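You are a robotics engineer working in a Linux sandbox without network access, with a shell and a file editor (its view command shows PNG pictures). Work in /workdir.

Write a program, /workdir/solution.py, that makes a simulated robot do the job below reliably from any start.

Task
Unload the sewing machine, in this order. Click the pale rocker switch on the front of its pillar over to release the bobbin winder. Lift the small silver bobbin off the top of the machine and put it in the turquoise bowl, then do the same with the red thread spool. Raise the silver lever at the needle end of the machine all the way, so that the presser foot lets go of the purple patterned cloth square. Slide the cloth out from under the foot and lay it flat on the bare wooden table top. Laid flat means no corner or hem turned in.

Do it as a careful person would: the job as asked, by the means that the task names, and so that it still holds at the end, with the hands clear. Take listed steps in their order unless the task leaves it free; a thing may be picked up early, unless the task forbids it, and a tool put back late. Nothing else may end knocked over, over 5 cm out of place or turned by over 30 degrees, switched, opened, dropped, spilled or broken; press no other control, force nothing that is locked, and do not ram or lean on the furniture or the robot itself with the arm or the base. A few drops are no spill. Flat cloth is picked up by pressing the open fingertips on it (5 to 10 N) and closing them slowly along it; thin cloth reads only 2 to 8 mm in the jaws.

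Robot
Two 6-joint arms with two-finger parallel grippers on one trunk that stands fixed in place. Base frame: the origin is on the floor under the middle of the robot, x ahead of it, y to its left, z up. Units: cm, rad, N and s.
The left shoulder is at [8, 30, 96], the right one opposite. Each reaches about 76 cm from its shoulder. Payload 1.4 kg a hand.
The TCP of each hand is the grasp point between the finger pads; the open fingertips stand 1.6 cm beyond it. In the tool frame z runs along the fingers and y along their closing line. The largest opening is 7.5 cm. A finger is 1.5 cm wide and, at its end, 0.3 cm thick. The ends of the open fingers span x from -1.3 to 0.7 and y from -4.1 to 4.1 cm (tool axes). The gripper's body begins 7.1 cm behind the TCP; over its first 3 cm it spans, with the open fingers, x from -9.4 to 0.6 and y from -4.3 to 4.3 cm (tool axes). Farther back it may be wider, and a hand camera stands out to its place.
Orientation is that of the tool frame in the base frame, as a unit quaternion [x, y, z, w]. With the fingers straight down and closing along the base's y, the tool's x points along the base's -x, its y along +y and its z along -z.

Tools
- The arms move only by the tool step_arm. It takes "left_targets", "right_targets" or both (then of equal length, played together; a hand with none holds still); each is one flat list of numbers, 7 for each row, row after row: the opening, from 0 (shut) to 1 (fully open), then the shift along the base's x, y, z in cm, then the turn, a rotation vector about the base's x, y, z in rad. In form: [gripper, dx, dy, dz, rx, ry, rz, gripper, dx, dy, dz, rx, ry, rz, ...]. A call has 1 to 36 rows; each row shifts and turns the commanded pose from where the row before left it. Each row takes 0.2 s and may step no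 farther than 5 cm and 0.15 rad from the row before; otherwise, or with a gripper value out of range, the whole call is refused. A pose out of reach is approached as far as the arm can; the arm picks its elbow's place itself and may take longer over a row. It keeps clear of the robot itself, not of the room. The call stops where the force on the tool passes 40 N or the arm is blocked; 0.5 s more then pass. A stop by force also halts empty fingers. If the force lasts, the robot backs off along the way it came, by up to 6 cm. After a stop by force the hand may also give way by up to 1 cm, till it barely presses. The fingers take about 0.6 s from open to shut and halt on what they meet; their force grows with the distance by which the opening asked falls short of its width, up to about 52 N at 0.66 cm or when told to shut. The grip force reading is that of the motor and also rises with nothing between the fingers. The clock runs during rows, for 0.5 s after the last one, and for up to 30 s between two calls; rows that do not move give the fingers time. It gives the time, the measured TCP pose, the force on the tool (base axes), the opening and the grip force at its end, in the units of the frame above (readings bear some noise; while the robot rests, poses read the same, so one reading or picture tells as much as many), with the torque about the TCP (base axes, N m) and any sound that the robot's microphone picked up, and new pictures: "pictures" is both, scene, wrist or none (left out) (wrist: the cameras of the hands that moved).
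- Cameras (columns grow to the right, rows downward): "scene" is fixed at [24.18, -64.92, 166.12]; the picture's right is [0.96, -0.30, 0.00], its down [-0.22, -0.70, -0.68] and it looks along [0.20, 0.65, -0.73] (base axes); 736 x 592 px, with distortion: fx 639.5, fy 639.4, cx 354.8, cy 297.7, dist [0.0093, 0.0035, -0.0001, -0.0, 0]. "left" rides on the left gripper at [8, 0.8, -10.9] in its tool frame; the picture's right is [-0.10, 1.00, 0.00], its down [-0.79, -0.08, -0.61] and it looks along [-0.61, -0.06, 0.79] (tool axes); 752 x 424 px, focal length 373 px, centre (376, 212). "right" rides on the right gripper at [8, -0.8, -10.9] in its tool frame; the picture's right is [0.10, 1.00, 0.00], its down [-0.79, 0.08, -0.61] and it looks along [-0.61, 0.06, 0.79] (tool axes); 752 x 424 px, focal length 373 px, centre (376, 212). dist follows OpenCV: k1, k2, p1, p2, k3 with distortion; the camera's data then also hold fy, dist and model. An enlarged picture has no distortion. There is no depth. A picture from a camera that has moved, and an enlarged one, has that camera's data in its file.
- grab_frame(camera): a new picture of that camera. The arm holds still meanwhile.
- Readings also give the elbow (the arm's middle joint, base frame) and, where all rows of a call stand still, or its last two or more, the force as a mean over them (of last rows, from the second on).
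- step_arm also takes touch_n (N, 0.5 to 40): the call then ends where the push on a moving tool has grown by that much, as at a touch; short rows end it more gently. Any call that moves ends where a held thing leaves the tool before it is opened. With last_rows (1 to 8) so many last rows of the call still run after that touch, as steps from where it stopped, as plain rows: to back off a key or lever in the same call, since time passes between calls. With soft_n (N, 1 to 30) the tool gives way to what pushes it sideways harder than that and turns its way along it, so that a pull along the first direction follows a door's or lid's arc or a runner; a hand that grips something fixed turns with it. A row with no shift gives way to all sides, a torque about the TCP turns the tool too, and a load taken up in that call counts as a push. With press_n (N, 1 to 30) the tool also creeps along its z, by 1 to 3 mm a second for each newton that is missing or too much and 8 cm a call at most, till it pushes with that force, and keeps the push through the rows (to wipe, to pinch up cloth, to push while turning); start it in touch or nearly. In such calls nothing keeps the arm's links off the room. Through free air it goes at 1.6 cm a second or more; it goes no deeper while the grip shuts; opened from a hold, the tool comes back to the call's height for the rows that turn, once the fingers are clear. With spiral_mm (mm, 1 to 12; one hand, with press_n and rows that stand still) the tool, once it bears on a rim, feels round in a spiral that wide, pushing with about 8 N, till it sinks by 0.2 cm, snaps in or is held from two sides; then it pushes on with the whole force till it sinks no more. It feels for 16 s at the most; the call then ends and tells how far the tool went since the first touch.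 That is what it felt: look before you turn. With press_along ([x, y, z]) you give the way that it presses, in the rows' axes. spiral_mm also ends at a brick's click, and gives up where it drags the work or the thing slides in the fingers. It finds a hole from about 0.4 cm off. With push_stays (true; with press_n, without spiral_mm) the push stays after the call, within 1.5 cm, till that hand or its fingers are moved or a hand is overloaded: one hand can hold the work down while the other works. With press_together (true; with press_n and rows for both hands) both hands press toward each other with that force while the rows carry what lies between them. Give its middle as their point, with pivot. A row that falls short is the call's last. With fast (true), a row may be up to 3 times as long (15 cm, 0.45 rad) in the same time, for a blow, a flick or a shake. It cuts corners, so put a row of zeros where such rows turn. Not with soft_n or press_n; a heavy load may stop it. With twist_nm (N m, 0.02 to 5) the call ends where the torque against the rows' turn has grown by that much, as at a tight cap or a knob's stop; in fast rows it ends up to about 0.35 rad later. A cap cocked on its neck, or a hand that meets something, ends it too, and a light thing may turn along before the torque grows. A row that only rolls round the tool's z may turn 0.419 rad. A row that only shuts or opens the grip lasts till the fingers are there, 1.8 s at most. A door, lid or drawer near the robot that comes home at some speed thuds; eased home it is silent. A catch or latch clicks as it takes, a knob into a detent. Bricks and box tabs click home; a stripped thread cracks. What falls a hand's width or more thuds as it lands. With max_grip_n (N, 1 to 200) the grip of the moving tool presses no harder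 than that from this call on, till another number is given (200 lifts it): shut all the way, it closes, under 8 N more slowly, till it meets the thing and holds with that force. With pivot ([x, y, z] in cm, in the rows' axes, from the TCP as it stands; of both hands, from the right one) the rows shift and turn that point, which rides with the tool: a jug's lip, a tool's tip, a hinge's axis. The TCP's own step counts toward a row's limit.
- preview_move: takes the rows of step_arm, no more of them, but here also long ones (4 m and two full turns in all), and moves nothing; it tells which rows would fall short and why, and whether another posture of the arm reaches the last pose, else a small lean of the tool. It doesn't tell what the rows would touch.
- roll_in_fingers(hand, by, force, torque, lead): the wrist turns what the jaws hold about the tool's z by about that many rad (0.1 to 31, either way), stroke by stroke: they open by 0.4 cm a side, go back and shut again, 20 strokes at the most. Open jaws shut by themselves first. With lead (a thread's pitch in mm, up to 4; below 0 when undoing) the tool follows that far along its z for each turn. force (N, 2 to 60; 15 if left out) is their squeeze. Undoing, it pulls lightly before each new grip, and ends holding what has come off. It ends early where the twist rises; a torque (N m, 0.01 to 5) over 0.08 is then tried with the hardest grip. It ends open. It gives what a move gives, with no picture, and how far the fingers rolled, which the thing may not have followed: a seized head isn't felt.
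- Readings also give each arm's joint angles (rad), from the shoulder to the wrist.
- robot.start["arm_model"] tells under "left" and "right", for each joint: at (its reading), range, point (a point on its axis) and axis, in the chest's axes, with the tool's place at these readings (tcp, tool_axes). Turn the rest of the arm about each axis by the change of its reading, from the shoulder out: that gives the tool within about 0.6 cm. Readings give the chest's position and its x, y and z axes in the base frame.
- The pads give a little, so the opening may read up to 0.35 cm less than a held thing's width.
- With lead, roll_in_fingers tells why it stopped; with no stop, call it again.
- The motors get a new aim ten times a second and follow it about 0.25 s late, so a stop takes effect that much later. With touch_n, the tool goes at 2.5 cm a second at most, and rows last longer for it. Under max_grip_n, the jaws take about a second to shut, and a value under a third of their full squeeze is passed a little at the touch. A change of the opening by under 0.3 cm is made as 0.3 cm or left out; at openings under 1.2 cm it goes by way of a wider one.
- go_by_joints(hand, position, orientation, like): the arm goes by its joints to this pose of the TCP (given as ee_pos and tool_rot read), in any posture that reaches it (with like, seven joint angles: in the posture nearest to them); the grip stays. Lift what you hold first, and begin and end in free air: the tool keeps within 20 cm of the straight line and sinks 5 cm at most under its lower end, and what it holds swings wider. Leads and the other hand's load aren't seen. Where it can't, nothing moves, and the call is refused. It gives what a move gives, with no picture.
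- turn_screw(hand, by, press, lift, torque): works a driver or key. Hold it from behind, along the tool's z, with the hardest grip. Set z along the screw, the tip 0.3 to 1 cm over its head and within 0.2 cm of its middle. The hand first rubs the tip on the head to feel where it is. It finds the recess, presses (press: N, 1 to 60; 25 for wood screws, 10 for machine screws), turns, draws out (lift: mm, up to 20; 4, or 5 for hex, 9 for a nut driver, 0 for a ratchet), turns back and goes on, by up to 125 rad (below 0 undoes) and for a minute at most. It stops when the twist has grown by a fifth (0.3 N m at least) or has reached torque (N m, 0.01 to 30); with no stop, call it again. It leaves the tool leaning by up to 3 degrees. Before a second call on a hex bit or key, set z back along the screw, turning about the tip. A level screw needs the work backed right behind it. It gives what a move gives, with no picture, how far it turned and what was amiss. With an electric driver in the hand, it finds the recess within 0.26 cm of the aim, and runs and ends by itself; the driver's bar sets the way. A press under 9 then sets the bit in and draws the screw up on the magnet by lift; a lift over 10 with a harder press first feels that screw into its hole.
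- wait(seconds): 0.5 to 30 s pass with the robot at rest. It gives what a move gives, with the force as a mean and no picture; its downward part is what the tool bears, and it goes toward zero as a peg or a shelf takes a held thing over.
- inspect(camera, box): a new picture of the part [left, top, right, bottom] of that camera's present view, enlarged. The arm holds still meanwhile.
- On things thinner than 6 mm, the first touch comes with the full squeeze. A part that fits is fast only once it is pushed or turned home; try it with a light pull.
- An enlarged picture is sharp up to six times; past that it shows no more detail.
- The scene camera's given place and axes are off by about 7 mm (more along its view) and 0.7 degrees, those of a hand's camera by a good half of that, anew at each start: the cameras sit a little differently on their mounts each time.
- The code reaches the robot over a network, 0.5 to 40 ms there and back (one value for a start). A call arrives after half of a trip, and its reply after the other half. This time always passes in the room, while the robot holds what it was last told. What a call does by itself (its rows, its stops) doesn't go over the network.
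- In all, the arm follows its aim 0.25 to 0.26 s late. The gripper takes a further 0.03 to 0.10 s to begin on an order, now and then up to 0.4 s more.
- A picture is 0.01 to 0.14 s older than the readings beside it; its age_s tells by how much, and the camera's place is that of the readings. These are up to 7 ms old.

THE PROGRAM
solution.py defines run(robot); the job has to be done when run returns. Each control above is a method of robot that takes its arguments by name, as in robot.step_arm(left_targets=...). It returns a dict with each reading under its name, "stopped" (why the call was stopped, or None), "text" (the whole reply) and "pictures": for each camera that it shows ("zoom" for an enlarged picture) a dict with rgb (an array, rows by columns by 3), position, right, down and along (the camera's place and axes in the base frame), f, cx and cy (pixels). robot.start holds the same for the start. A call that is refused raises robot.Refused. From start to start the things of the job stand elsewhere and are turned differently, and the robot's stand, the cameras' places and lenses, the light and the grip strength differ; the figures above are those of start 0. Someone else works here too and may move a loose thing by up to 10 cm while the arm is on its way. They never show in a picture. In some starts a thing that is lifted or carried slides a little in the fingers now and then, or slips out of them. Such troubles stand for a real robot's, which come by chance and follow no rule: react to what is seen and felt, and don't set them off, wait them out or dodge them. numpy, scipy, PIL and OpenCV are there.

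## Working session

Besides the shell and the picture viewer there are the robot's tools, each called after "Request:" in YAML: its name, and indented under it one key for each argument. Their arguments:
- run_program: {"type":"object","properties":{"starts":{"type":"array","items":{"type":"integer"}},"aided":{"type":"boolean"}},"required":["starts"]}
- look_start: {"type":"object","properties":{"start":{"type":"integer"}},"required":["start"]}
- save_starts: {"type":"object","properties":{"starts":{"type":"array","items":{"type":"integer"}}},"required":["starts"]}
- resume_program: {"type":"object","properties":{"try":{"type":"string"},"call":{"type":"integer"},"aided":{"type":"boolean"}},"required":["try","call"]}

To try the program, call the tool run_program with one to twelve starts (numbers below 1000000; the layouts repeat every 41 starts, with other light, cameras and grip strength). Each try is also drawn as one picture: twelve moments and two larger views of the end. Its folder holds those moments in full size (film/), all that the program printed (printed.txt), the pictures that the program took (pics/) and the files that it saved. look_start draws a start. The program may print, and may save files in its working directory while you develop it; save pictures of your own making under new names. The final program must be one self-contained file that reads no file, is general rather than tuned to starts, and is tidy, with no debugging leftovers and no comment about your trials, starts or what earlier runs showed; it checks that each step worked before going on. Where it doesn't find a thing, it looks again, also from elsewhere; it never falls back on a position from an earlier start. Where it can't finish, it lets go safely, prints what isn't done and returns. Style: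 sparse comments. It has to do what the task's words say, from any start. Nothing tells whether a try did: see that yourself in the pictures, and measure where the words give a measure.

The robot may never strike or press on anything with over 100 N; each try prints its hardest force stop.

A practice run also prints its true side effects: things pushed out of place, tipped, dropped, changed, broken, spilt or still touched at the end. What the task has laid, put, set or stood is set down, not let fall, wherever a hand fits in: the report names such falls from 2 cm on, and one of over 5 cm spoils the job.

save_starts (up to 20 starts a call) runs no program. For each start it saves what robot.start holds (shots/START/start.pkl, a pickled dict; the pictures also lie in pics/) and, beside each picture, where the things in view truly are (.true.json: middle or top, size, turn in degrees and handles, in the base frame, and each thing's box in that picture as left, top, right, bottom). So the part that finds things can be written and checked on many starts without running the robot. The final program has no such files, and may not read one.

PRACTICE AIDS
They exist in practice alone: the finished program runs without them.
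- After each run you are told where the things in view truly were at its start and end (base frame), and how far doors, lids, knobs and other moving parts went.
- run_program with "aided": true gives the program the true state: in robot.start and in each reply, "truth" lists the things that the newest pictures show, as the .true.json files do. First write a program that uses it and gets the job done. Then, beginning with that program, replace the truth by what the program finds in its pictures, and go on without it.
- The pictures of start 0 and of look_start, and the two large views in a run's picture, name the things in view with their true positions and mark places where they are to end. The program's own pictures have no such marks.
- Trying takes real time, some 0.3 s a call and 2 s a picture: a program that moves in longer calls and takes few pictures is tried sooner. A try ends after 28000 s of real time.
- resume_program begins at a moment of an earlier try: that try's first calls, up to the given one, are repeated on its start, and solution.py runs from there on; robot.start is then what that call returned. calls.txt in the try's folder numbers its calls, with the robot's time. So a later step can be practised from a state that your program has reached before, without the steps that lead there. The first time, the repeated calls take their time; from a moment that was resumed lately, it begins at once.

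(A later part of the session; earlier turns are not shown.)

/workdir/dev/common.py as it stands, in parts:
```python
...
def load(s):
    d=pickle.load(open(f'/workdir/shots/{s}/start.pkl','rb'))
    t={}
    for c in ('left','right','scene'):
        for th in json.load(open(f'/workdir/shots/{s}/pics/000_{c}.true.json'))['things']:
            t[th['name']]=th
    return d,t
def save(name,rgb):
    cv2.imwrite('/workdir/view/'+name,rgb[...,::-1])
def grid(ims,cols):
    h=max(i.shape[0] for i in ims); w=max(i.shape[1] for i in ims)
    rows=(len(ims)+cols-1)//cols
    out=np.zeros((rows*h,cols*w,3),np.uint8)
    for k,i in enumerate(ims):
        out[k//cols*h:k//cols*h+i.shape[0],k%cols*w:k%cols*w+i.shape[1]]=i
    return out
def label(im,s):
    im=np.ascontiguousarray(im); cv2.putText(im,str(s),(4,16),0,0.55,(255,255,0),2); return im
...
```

```bash
cd /workdir && cat > solution.py <<'EOF'
import numpy as np, pickle
from scipy.spatial.transform import Rotation as Rot
def rod(a,t): return Rot.from_rotvec(np.array(a,float)*t).as_matrix()
def toolR(az,pitch,roll=0):
    az,pitch,roll=np.radians([az,pitch,roll])
    z=np.array([np.cos(az)*np.cos(pitch),np.sin(az)*np.cos(pitch),-np.sin(pitch)])
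    y=np.array([-np.sin(az),np.cos(az),0]); x=np.cross(y,z)
    return np.c_[x,y,z]@rod([0,0,1],roll)
def run(robot):
    st=robot.start
    cmd={h:[np.array(st[h+'_ee_pos']),Rot.from_quat(st[h+'_tool_rot']).as_matrix()] for h in('left','right')}
    log=[]
    def move(h,p,R,g=1.0):
        dp=np.array(p)-cmd[h][0]; dr=Rot.from_matrix(R@cmd[h][1].T).as_rotvec()
        n=int(max(1,np.ceil(np.linalg.norm(dp)/3),np.ceil(np.linalg.norm(dr)/0.12)))
        r=robot.step_arm(**{h+'_targets':([g]+list(dp/n)+list(dr/n))*n+[g,0,0,0,0,0,0]*2})
        cmd[h]=[np.array(p),R]
        Rm=Rot.from_quat(r[h+'_tool_rot']).as_matrix()
        print(h,'err',np.round(np.array(r[h+'_ee_pos'])-p,2),np.round(np.degrees(Rot.from_matrix(Rm@R.T).as_rotvec()),1),r['stopped'],r[h+'_contact_force'],r['time'])
        return r
    o=np.array([65.1,-4.2,0]); u=np.array([1,-1,0])/2**.5; v=np.array([1,1,0])/2**.5
    W=lambda a,b,c:o+a*u+b*v+np.array([0,0,c])
    def shot(h,boxes=()):
        r=robot.grab_frame(camera=h); log.append(r)
        for b in boxes: log.append(robot.inspect(camera=h,box=b))
        return r
    move('left',[38,28,100],toolR(0,90))
    move('right',[40,-30,98],toolR(0,90))
    r=move('right',W(0,-22,100),toolR(45,60)); print(r['text'])
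    r=shot('right'); print(r['text']); print(r.keys())
    move('right',W(10,-12,97),toolR(45,40),0.0)
    shot('right',[[276,100,476,260]])
    print(log[-1]['text'],{k:(v.shape if k=='rgb' else v) for k,v in log[-1]['pictures']['zoom'].items()})
    move('right',W(9,-9,106),toolR(25,35),0.6)
    shot('right',[[226,60,526,260]])
    move('right',W(5,-20,106),toolR(25,45),1)
    move('left',W(-24,-3,96),toolR(-25,55),0.0)
    shot('left',[[226,60,526,260]])
    move('left',W(-26,-12,94),toolR(0,60),1.0)
    shot('left',[[226,60,526,260]])
    shot('scene',[[500,215,623,313],[500,280,623,378],[350,220,473,340]])
    pickle.dump(log,open('log.pkl','wb'))
EOF
```

```text
(no output)
```

Request:
run_program:
  starts: [0]
  aided: true

```text
start 0: the program ran to its end; ended at 15 s after 21 calls; force stops 0; side effects: none; picture: runs/005_start0/film.png
truly, at the start (base frame, cm): bobbin winder clutch middle [69.9, -15.0, 95.0], turned to 16.0 degrees (shut 0.0, open 16.0); bobbin middle [73.9, -13.1, 101.2], turned -135.0 degrees; turquoise bowl middle [60.3, -26.8, 78.5], turned -53.0 degrees; red thread spool middle [68.6, -7.8, 102.4], turned -135.0 degrees; presser foot lever middle [53.4, 9.1, 90.3], turned to 50.0 degrees (shut 0.0, open 50.0); unsewn pot holder middle [55.2, 3.2, 81.8], its own corners [[45.9, 3.6, 81.9], [54.7, -5.6, 81.8], [64.3, 2.8, 81.8], [55.5, 12.0, 81.8]], 100% lying open; mending table top [40.3, 21.9, 76.0], turned -45.0 degrees; iron heat dial middle [44.9, 35.7, 83.9], turned to 0.0 degrees (shut 0.0, open 270.0); iron middle [43.8, 36.8, 83.6], turned -45.0 degrees; presser foot middle [56.3, 5.4, 83.7], slid to 1.2 (shut 0.0, open 1.2); thread tension knob middle [52.8, 2.6, 94.5], turned to 0.0 degrees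 (shut 0.0, open 240.0); iron cord middle [32.4, 59.9, 80.9]; blue thread spool middle [70.7, -35.4, 78.2], turned -135.0 degrees; stitch length knob middle [69.4, -15.4, 89.0], turned to 0.0 degrees (shut 0.0, open 180.0); sewing machine middle [65.1, -4.2, 88.7], turned -45.0 degrees; iron plug middle [34.5, 67.0, 99.0], turned -45.0 degrees
truly, at the end (base frame, cm): bobbin winder clutch middle [69.9, -15.0, 95.0], turned to 16.0 degrees (shut 0.0, open 16.0); bobbin middle [73.9, -13.1, 101.2], turned -135.0 degrees; turquoise bowl middle [60.3, -26.8, 78.5], turned -53.0 degrees; red thread spool middle [68.6, -7.8, 102.4], turned -135.0 degrees; presser foot lever middle [53.4, 9.1, 90.3], turned to 50.0 degrees (shut 0.0, open 50.0); unsewn pot holder middle [55.2, 3.2, 81.8], its own corners [[45.9, 3.6, 81.9], [54.7, -5.6, 81.8], [64.3, 2.8, 81.8], [55.5, 12.0, 81.8]], 100% lying open; thread tension knob middle [52.8, 2.6, 94.5], turned to 0.0 degrees (shut 0.0, open 240.0); presser foot middle [56.3, 5.4, 83.7], slid to 1.2 (shut 0.0, open 1.2); stitch length knob middle [69.4, -15.4, 89.0], turned to 0.0 degrees (shut 0.0, open 180.0); sewing machine flywheel middle [77.4, -16.6, 96.5], turned to -0.0 degrees (shut 0.0, open 360.0); sewing machine middle [65.1, -4.2, 88.7], turned -45.0 degrees; sewing machine crank middle [82.0, -21.2, 91.2], turned to -0.0 degrees (shut 0.0, open 360.0); iron middle [43.8, 36.8, 83.6], turned -45.0 degrees; blue thread spool middle [70.7, -35.4, 78.2], turned -135.0 degrees
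truly, parts that move: bobbin winder clutch turns from 0 (shut) to 16 (open) degrees: 16 at the start, 16 to 16 on the way, 16 at the end; presser foot lever turns from 0 (shut) to 50 (open) degrees: 50 at the start, 50 to 50 on the way, 50 at the end; iron heat dial turns from 0 (shut) to 270 (open) degrees: 0 at the start, 0 to 0 on the way, 0 at the end; presser foot slides from 0 (shut) to 12 (open) mm: 12 at the start, 12 to 12 on the way, 12 at the end; thread tension knob turns from 0 (shut) to 240 (open) degrees: 0 at the start, 0 to 0 on the way, 0 at the end; stitch length knob turns from 0 (shut) to 180 (open) degrees: 0 at the start, 0 to 0 on the way, 0 at the end; sewing machine flywheel turns from 0 (shut) to 360 (open) degrees: -0 at the start, -0 to -0 on the way, -0 at the end; sewing machine crank turns from 0 (shut) to 360 (open) degrees: -0 at the start, -0 to -0 on the way, -0 at the end
left err [-0.1   0.07 -0.63] [ 0.2  1.3 -0.2] None [-0.5, 0.8, -1.2] 1.8
right err [-0.16 -0.02 -0.48] [ 0.2  1.  -0.1] None [-0.4, -0.2, -2.1] 3.5
right err [-0.01 -0.25 -0.19] [-0.1  0.3 -0.5] None [0.2, -0.9, 0.0] 6.0
time: 6.0
left_ee_pos: [37.91, 28.06, 99.4]
left_tool_rot: [0.002, 1.0, 0.002, -0.01]
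left_contact_force: [-0.3, 0.4, -0.6]
left_mean force: [0.3, 0.53, -1.82]
left_moment: [0.02, -0.04, -0.05]
left_grip_width: 7.5
left_finger_force: 0.0
left_joint angles: [0.054, 0.379, 0.0, 1.321, 1.463, 1.574, 0.052]
left_elbow: [17.82, 29.39, 120.49]
right_ee_pos: [49.53, -20.01, 99.81]
right_tool_rot: [-0.366, 0.895, 0.098, 0.237]
right_contact_force: [0.2, -0.9, 0.0]
right_mean force: [1.0, -0.39, 0.03]
right_moment: [-0.02, 0.06, -0.06]
right_grip_width: 7.5
right_finger_force: 0.0
right_joint angles: [0.169, 0.422, 0.0, 1.267, 1.014, 1.285, -0.543]
right_elbow: [18.6, -27.81, 120.09]
right joints allow a turn about the tool's z of: [2.618, -1.396]
chest position: [0.02, -0.0, 96.0]
chest axes: [[1.0, 0.0, 0.0], [0.0, 1.0, 0.0], [0.0, 0.0, 1.0]]
taken
dict_keys(['stopped', 'text', 'taken', 'truth', 'pictures'])
right err [-0.42  0.05  0.34] [-0.5  0.2  0.1] None [-7.1, 0.2, -1.5] 7.9
2.65 times; it has an f, cx and cy of its own {'position': array([ 54.24, -29.75,  98.22]), 'right': array([-0.7493,  0.6575, -0.0779]), 'down': array([-0.0253,  0.0892,  0.9957]), 'along': array([ 0.6617,  0.7481, -0.0503]), 'f': 988.9, 'cx': 376.0, 'cy': 296.8, 'age_s': 0.048, 'rgb': (424, 752, 3)}
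right err [ 0.2  -0.2  -0.54] [0.  0.4 0.1] None [5.0, 1.0, 0.8] 9.6
right err [ 0.22  0.2  -0.32] [ 0.1 -0.  -0.1] None [2.4, 0.5, 0.4] 11.3
left err [-0.03 -0.03  0.61] [-0.5 -0.2  0.4] None [0.5, 0.5, 2.0] 13.6
left err [-0.14  0.   -0.04] [-0.2  0.1 -0.4] None [1.0, 0.0, 0.1] 15.4
```

```bash
cd /workdir && ls runs/005_start0 runs/005_start0/pics && cat runs/005_start0/calls.txt | head -30; cd dev; python3 -c "
from common import *
log=pickle.load(open('/workdir/runs/005_start0/log.pkl','rb'))
ims=[label(list(r['pictures'].values())[0]['rgb'],i) for i,r in enumerate(log)]
print([i.shape for i in ims])
save('a.png',grid(ims[:6],2)); save('b.png',grid(ims[6:],3))
"
```

```text
runs/005_start0:
calls.txt
film
film.png
log.pkl
pics
printed.txt
solution.py

runs/005_start0/pics:
000_left.json
000_left.png
000_right.json
000_right.png
000_scene.json
000_scene.png
005_right.json
005_right.png
007_right.json
007_right.png
008_zoom.json
008_zoom.png
010_right.json
010_right.png
011_zoom.json
011_zoom.png
015_left.json
015_left.png
016_zoom.json
016_zoom.png
018_left.json
018_left.png
019_zoom.json
019_zoom.png
020_scene.json
020_scene.png
021_zoom.json
021_zoom.png
022_zoom.json
022_zoom.png
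023_zoom.json
023_zoom.png
1 1.8 s step_arm
2 3.5 s step_arm
3 6.0 s step_arm
4 6.0 s grab_frame
5 7.9 s step_arm
6 7.9 s grab_frame
7 7.9 s inspect
8 9.6 s step_arm
9 9.6 s grab_frame
10 9.6 s inspect
11 11.3 s step_arm
12 13.6 s step_arm
13 13.6 s grab_frame
14 13.7 s inspect
15 15.4 s step_arm
16 15.4 s grab_frame
17 15.4 s inspect
18 15.4 s grab_frame
19 15.4 s inspect
20 15.4 s inspect
21 15.4 s inspect
[(424, 752, 3), (424, 752, 3), (424, 752, 3), (424, 752, 3), (424, 752, 3), (424, 752, 3), (424, 752, 3), (424, 752, 3), (424, 752, 3), (592, 736, 3), (589, 736, 3), (589, 736, 3), (589, 736, 3)]
```

View /workdir/view/a.png

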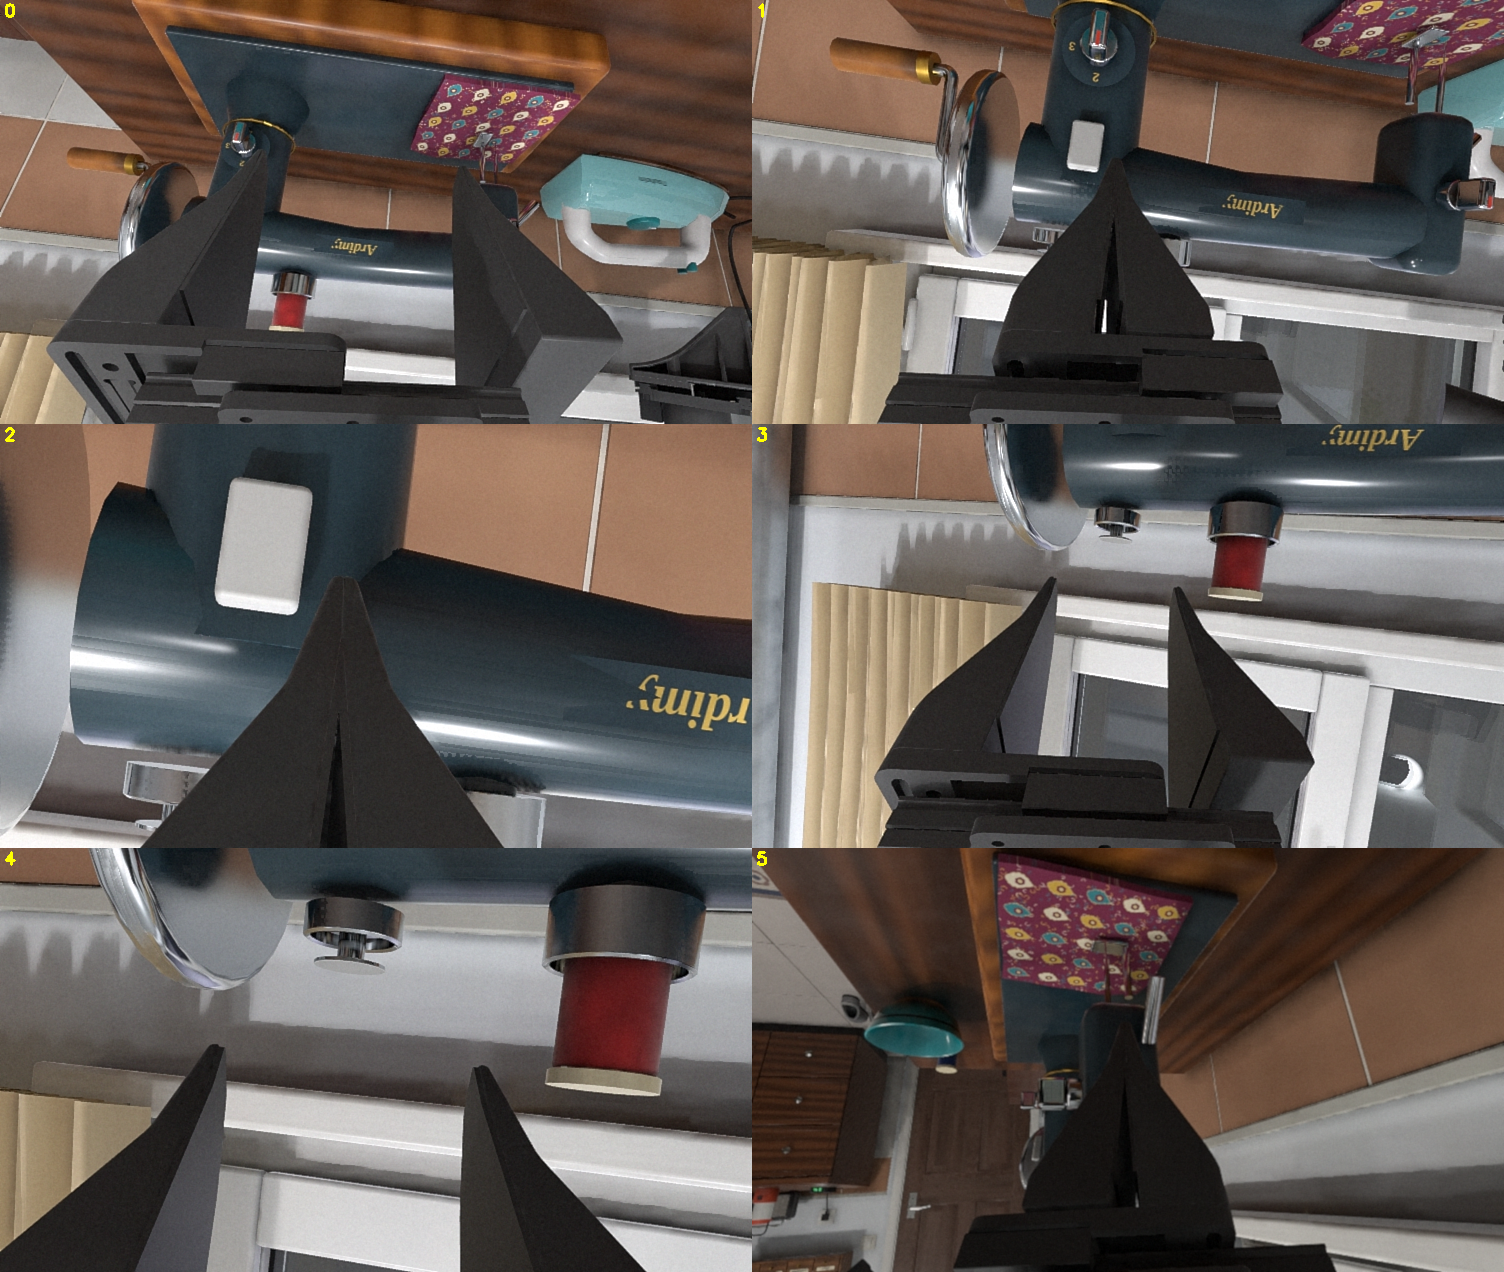

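View /workdir/view/b.png

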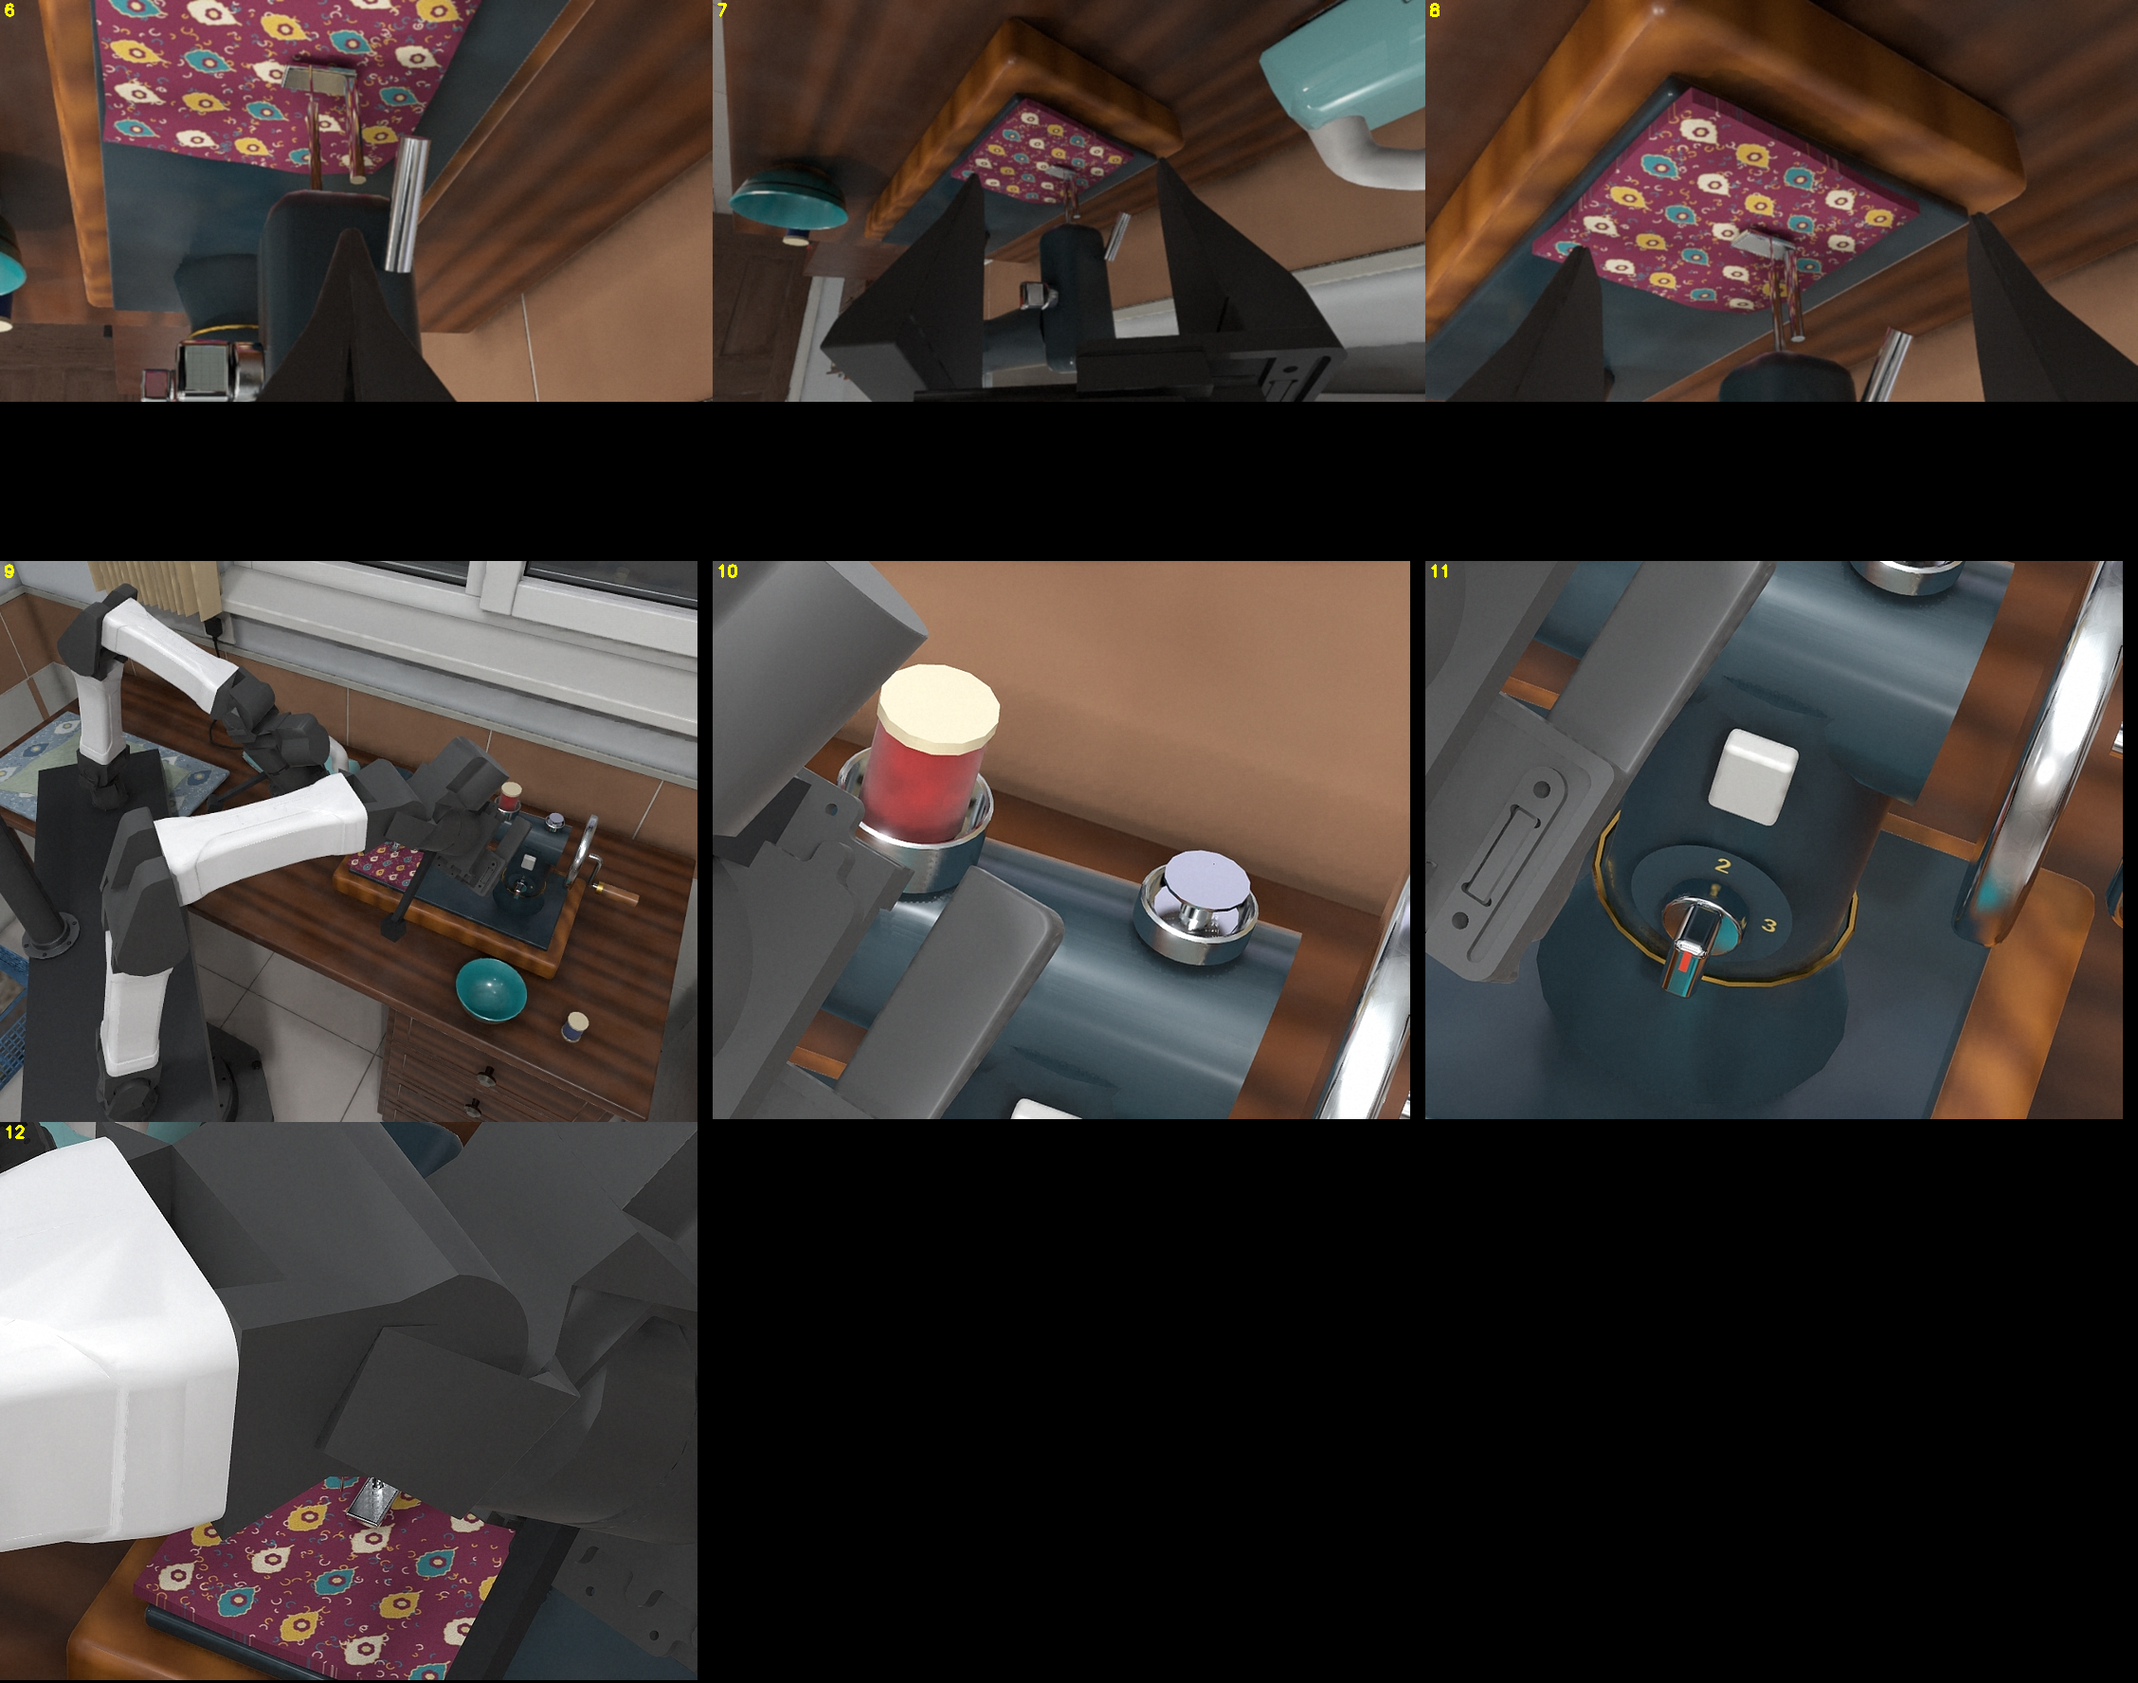

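```bash
cd /workdir && cat > dev/head0.py <<'EOF'
import numpy as np, pickle
from scipy.spatial.transform import Rotation as Rot
def rod(a,t): return Rot.from_rotvec(np.array(a,float)*t).as_matrix()
def toolR(az,pitch,roll=0):
    az,pitch,roll=np.radians([az,pitch,roll])
    z=np.array([np.cos(az)*np.cos(pitch),np.sin(az)*np.cos(pitch),-np.sin(pitch)])
    y=np.array([-np.sin(az),np.cos(az),0]); x=np.cross(y,z)
    return np.c_[x,y,z]@rod([0,0,1],roll)
class X:
    def __init__(s,robot):
        s.robot=robot; st=robot.start; s.last=st
        s.cmd={h:[np.array(st[h+'_ee_pos']),Rot.from_quat(st[h+'_tool_rot']).as_matrix()] for h in('left','right')}
        s.log=[]
    def move(s,h,p,R,g=1.0):
        cmd=s.cmd
        dp=np.array(p)-cmd[h][0]; dr=Rot.from_matrix(R@cmd[h][1].T).as_rotvec()
        n=int(max(1,np.ceil(np.linalg.norm(dp)/3),np.ceil(np.linalg.norm(dr)/0.12)))
        r=s.robot.step_arm(**{h+'_targets':([g]+list(dp/n)+list(dr/n))*n+[g,0,0,0,0,0,0]*4})
        cmd[h]=[np.array(p),R]; s.last=r
        Rm=Rot.from_quat(r[h+'_tool_rot']).as_matrix()
        print(h,'err',np.round(np.array(r[h+'_ee_pos'])-p,2),np.round(np.degrees(Rot.from_matrix(Rm@R.T).as_rotvec()),1),r['stopped'],r[h+'_contact_force'],r[h+'_grip_width'])
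        return r
    def shot(s,h,boxes=(),full=True):
        st={k:v for k,v in s.last.items() if k not in('pictures','truth')}
        if full:
            r=s.robot.grab_frame(camera=h); s.log.append(dict(cam=h,pic=r['pictures'][h],st=st,truth=r.get('truth')))
        for b in boxes:
            r=s.robot.inspect(camera=h,box=[int(x) for x in b]); s.log.append(dict(cam=h,pic=r['pictures']['zoom'],st=st,truth=r.get('truth')))
    def done(s): pickle.dump(s.log,open('log.pkl','wb'))
EOF
cat dev/head0.py > solution.py; cat >> solution.py <<'EOF'
def run(robot):
    x=X(robot)
    x.move('left',[40,25,104],toolR(0,80))
    x.move('right',[36,-25,108],toolR(0,70))
    x.move('right',[48,-8,112],toolR(20,0),0.5)
    x.move('left',[40,14,108],toolR(-70,45))
    x.shot('left',[[236,60,516,220]])
    x.move('left',[47,0,110],toolR(-70,38))
    x.shot('left',[[276,100,476,212]])
    x.move('left',[40,14,108],toolR(-70,45))
    x.move('right',[48,-8,112],toolR(20,0,90),0.5)
    x.shot('left',[[236,60,516,220]])
    x.move('right',[48,-8,112],toolR(20,0,-90),0.5)
    x.shot('left',[[236,60,516,220]])
    x.move('right',[36,-25,108],toolR(0,70))
    x.move('left',[40,25,104],toolR(0,80))
    for h in ('right','left'):
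      for g in (1,0.5,0):
        sg=1 if h=='left' else -1
        x.move(h,[50,sg*20,118],toolR(0,35),g)
        x.shot(h,[[236,120,516,278]])
    x.done()
EOF
```

```text
(no output)
```

Request:
run_program:
  starts: [30]

```text
start 30: the program ran to its end; ended at 51 s after 36 calls; force stops 0; side effects: none; picture: runs/006_start30/film.png
truly, at the start (base frame, cm): bobbin winder clutch middle [48.8, -50.0, 95.0], turned to 16.0 degrees (shut 0.0, open 16.0); bobbin middle [53.0, -51.5, 101.2], turned -180.0 degrees; turquoise bowl middle [32.2, -49.4, 78.5], turned -97.0 degrees; red thread spool middle [53.0, -44.0, 102.4], turned -180.0 degrees; presser foot lever middle [54.2, -21.3, 90.3], turned to 50.0 degrees (shut 0.0, open 50.0); unsewn pot holder middle [51.4, -26.8, 81.8], its own corners [[45.0, -19.9, 81.9], [44.7, -32.7, 81.8], [57.4, -33.5, 81.8], [57.7, -20.7, 81.8]], 100% lying open; mending table top [54.0, -3.0, 76.0], turned -90.0 degrees; creased tea towel middle [45.0, 42.7, 77.5], its own corners [[32.0, 60.8, 77.5], [32.0, 27.2, 77.5], [56.2, 25.5, 77.5], [56.3, 59.1, 77.5]], 100% lying open; table ironing board middle [45.0, 43.0, 76.7], turned -90.0 degrees; blue thread spool middle [35.0, -65.0, 78.2], turned -180.0 degrees; stitch length knob middle [48.2, -50.0, 89.0], turned to 0.0 degrees (shut 0.0, open 180.0); sewing machine crank middle [53.0, -63.0, 91.2], turned to -0.0 degrees (shut 0.0, open 360.0); thread drawer middle [42.4, -56.0, 62.8], slid to 0.0 (shut 0.0, open 32.8); iron cord middle [75.2, 29.4, 80.9]; sewing machine flywheel middle [53.0, -56.5, 96.5], turned to -0.0 degrees (shut 0.0, open 360.0); iron heat dial middle [67.0, 3.5, 83.9], turned to 0.0 degrees (shut 0.0, open 270.0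)
truly, at the end (base frame, cm): bobbin winder clutch middle [48.8, -50.0, 95.0], turned to 16.0 degrees (shut 0.0, open 16.0); bobbin middle [53.0, -51.5, 101.2], turned -180.0 degrees; turquoise bowl middle [32.2, -49.4, 78.5], turned -97.0 degrees; red thread spool middle [53.0, -44.0, 102.4], turned -180.0 degrees; presser foot lever middle [54.2, -21.3, 90.3], turned to 50.0 degrees (shut 0.0, open 50.0); unsewn pot holder middle [51.4, -26.8, 81.8], its own corners [[45.0, -19.9, 81.9], [44.7, -32.7, 81.8], [57.4, -33.5, 81.8], [57.7, -20.7, 81.8]], 100% lying open; mending table top [54.0, -3.0, 76.0], turned -90.0 degrees; thread tension knob middle [49.2, -25.5, 94.5], turned to 0.0 degrees (shut 0.0, open 240.0); iron plug middle [81.8, 33.0, 99.0], turned -90.0 degrees; iron heat dial middle [67.0, 3.5, 83.9], turned to 0.0 degrees (shut 0.0, open 270.0); sewing machine middle [53.0, -39.0, 88.7], turned -90.0 degrees; stitch length knob middle [48.2, -50.0, 89.0], turned to 0.0 degrees (shut 0.0, open 180.0); sewing machine flywheel middle [53.0, -56.5, 96.5], turned to -0.0 degrees (shut 0.0, open 360.0)
truly, parts that move: bobbin winder clutch turns from 0 (shut) to 16 (open) degrees: 16 at the start, 16 to 16 on the way, 16 at the end; presser foot lever turns from 0 (shut) to 50 (open) degrees: 50 at the start, 50 to 50 on the way, 50 at the end; stitch length knob turns from 0 (shut) to 180 (open) degrees: 0 at the start, 0 to 0 on the way, 0 at the end; sewing machine crank turns from 0 (shut) to 360 (open) degrees: -0 at the start, -0 to -0 on the way, -0 at the end; thread drawer slides from 0 (shut) to 328 (open) mm: 0 at the start, 0 to 0 on the way, 0 at the end; sewing machine flywheel turns from 0 (shut) to 360 (open) degrees: -0 at the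 start, -0 to -0 on the way, -0 at the end; iron heat dial turns from 0 (shut) to 270 (open) degrees: 0 at the start, 0 to 0 on the way, 0 at the end; thread tension knob turns from 0 (shut) to 240 (open) degrees: 0 at the start, 0 to 0 on the way, 0 at the end
left err [ 0.04  0.05 -0.51] [-0.3  0.9 -0.6] None [-1.5, 0.7, -2.4] 7.5
right err [-0.08  0.05 -0.07] [0.3 0.2 0.4] None [-2.7, -1.4, -4.4] 7.5
right err [-0.09 -0.1   0.29] [ 0.1  0.  -0.2] None [-0.6, -1.6, 1.4] 3.8
left err [ 0.03  0.06 -0.24] [0.2 0.4 0.6] None [0.7, -0.2, -0.2] 7.5
left err [-0.07  0.15  0.2 ] [-0.1 -0.3 -0. ] None [-1.0, 1.5, 0.0] 7.5
left err [ 0.37 -0.18 -0.09] [-0.1 -0.4  0.2] None [3.0, -1.2, 2.5] 7.5
right err [-0.16  0.12  0.26] [-0.3 -0.5  0. ] None [-0.2, -0.1, 1.9] 3.8
right err [0.05 0.   0.26] [ 0.6 -0.2 -0.1] None [-0.2, -0.4, 2.5] 3.8
right err [-0.14  0.15 -0.07] [-0.2 -0.1  0.1] None [-3.7, 0.2, -3.4] 7.5
left err [-0.19 -0.29  0.15] [-0.  -0.4 -0.8] None [-4.7, 1.4, -3.5] 7.5
right err [-0.42  0.02 -0.13] [ 0.4  0.6 -0. ] None [-3.7, -2.6, -4.1] 7.5
right err [-0.42  0.02 -0.12] [ 0.4  0.5 -0. ] None [-3.2, -0.5, -1.8] 3.8
right err [-0.42  0.02 -0.11] [ 0.4  0.5 -0. ] None [-2.1, -1.5, -2.1] 0.0
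left err [ 0.15 -0.04 -0.66] [ 0.1  0.9 -0.1] None [1.5, -0.3, -0.6] 7.5
left err [ 0.15 -0.04 -0.64] [ 0.1  0.8 -0.1] None [0.1, 0.3, -0.9] 3.8
left err [ 0.15 -0.05 -0.63] [0.  0.8 0. ] None [0.8, 0.0, -1.7] 0.0
```

```bash
cd /workdir/dev; cat >> common.py <<'EOF'
def proj(pic,P):
    d=np.atleast_2d(P)-pic['position']; z=d@pic['along']
    return np.c_[pic['cx']+pic['f']*(d@pic['right'])/z,pic['cy']+pic['f']*(d@pic['down'])/z]
def gam(im,g=0.7): return (255*(im/255.)**g).astype(np.uint8)
EOF
python3 -c "
from common import *
from scipy.spatial.transform import Rotation as Rot
log=pickle.load(open('/workdir/runs/006_start30/log.pkl','rb'))
ims=[]
for i,r in enumerate(log[:8]):
    im=gam(r['pic']['rgb']).copy(); p=np.array(r['st']['right_ee_pos']); R=Rot.from_quat(r['st']['right_tool_rot']).as_matrix()
    for a,c in zip(np.eye(3),((255,0,0),(0,255,0),(0,0,255))):
        q=proj(r['pic'],[p,p+R@a*2]).astype(int); cv2.line(im,tuple(q[0]),tuple(q[1]),c,1)
    ims.append(label(im[::-1,::-1],i))
save('a.png',grid(ims,2))
save('b.png',grid([label(gam(r['pic']['rgb']),i+8) for i,r in enumerate(log[8:14])],2))
"
```

```text
(no output)
```

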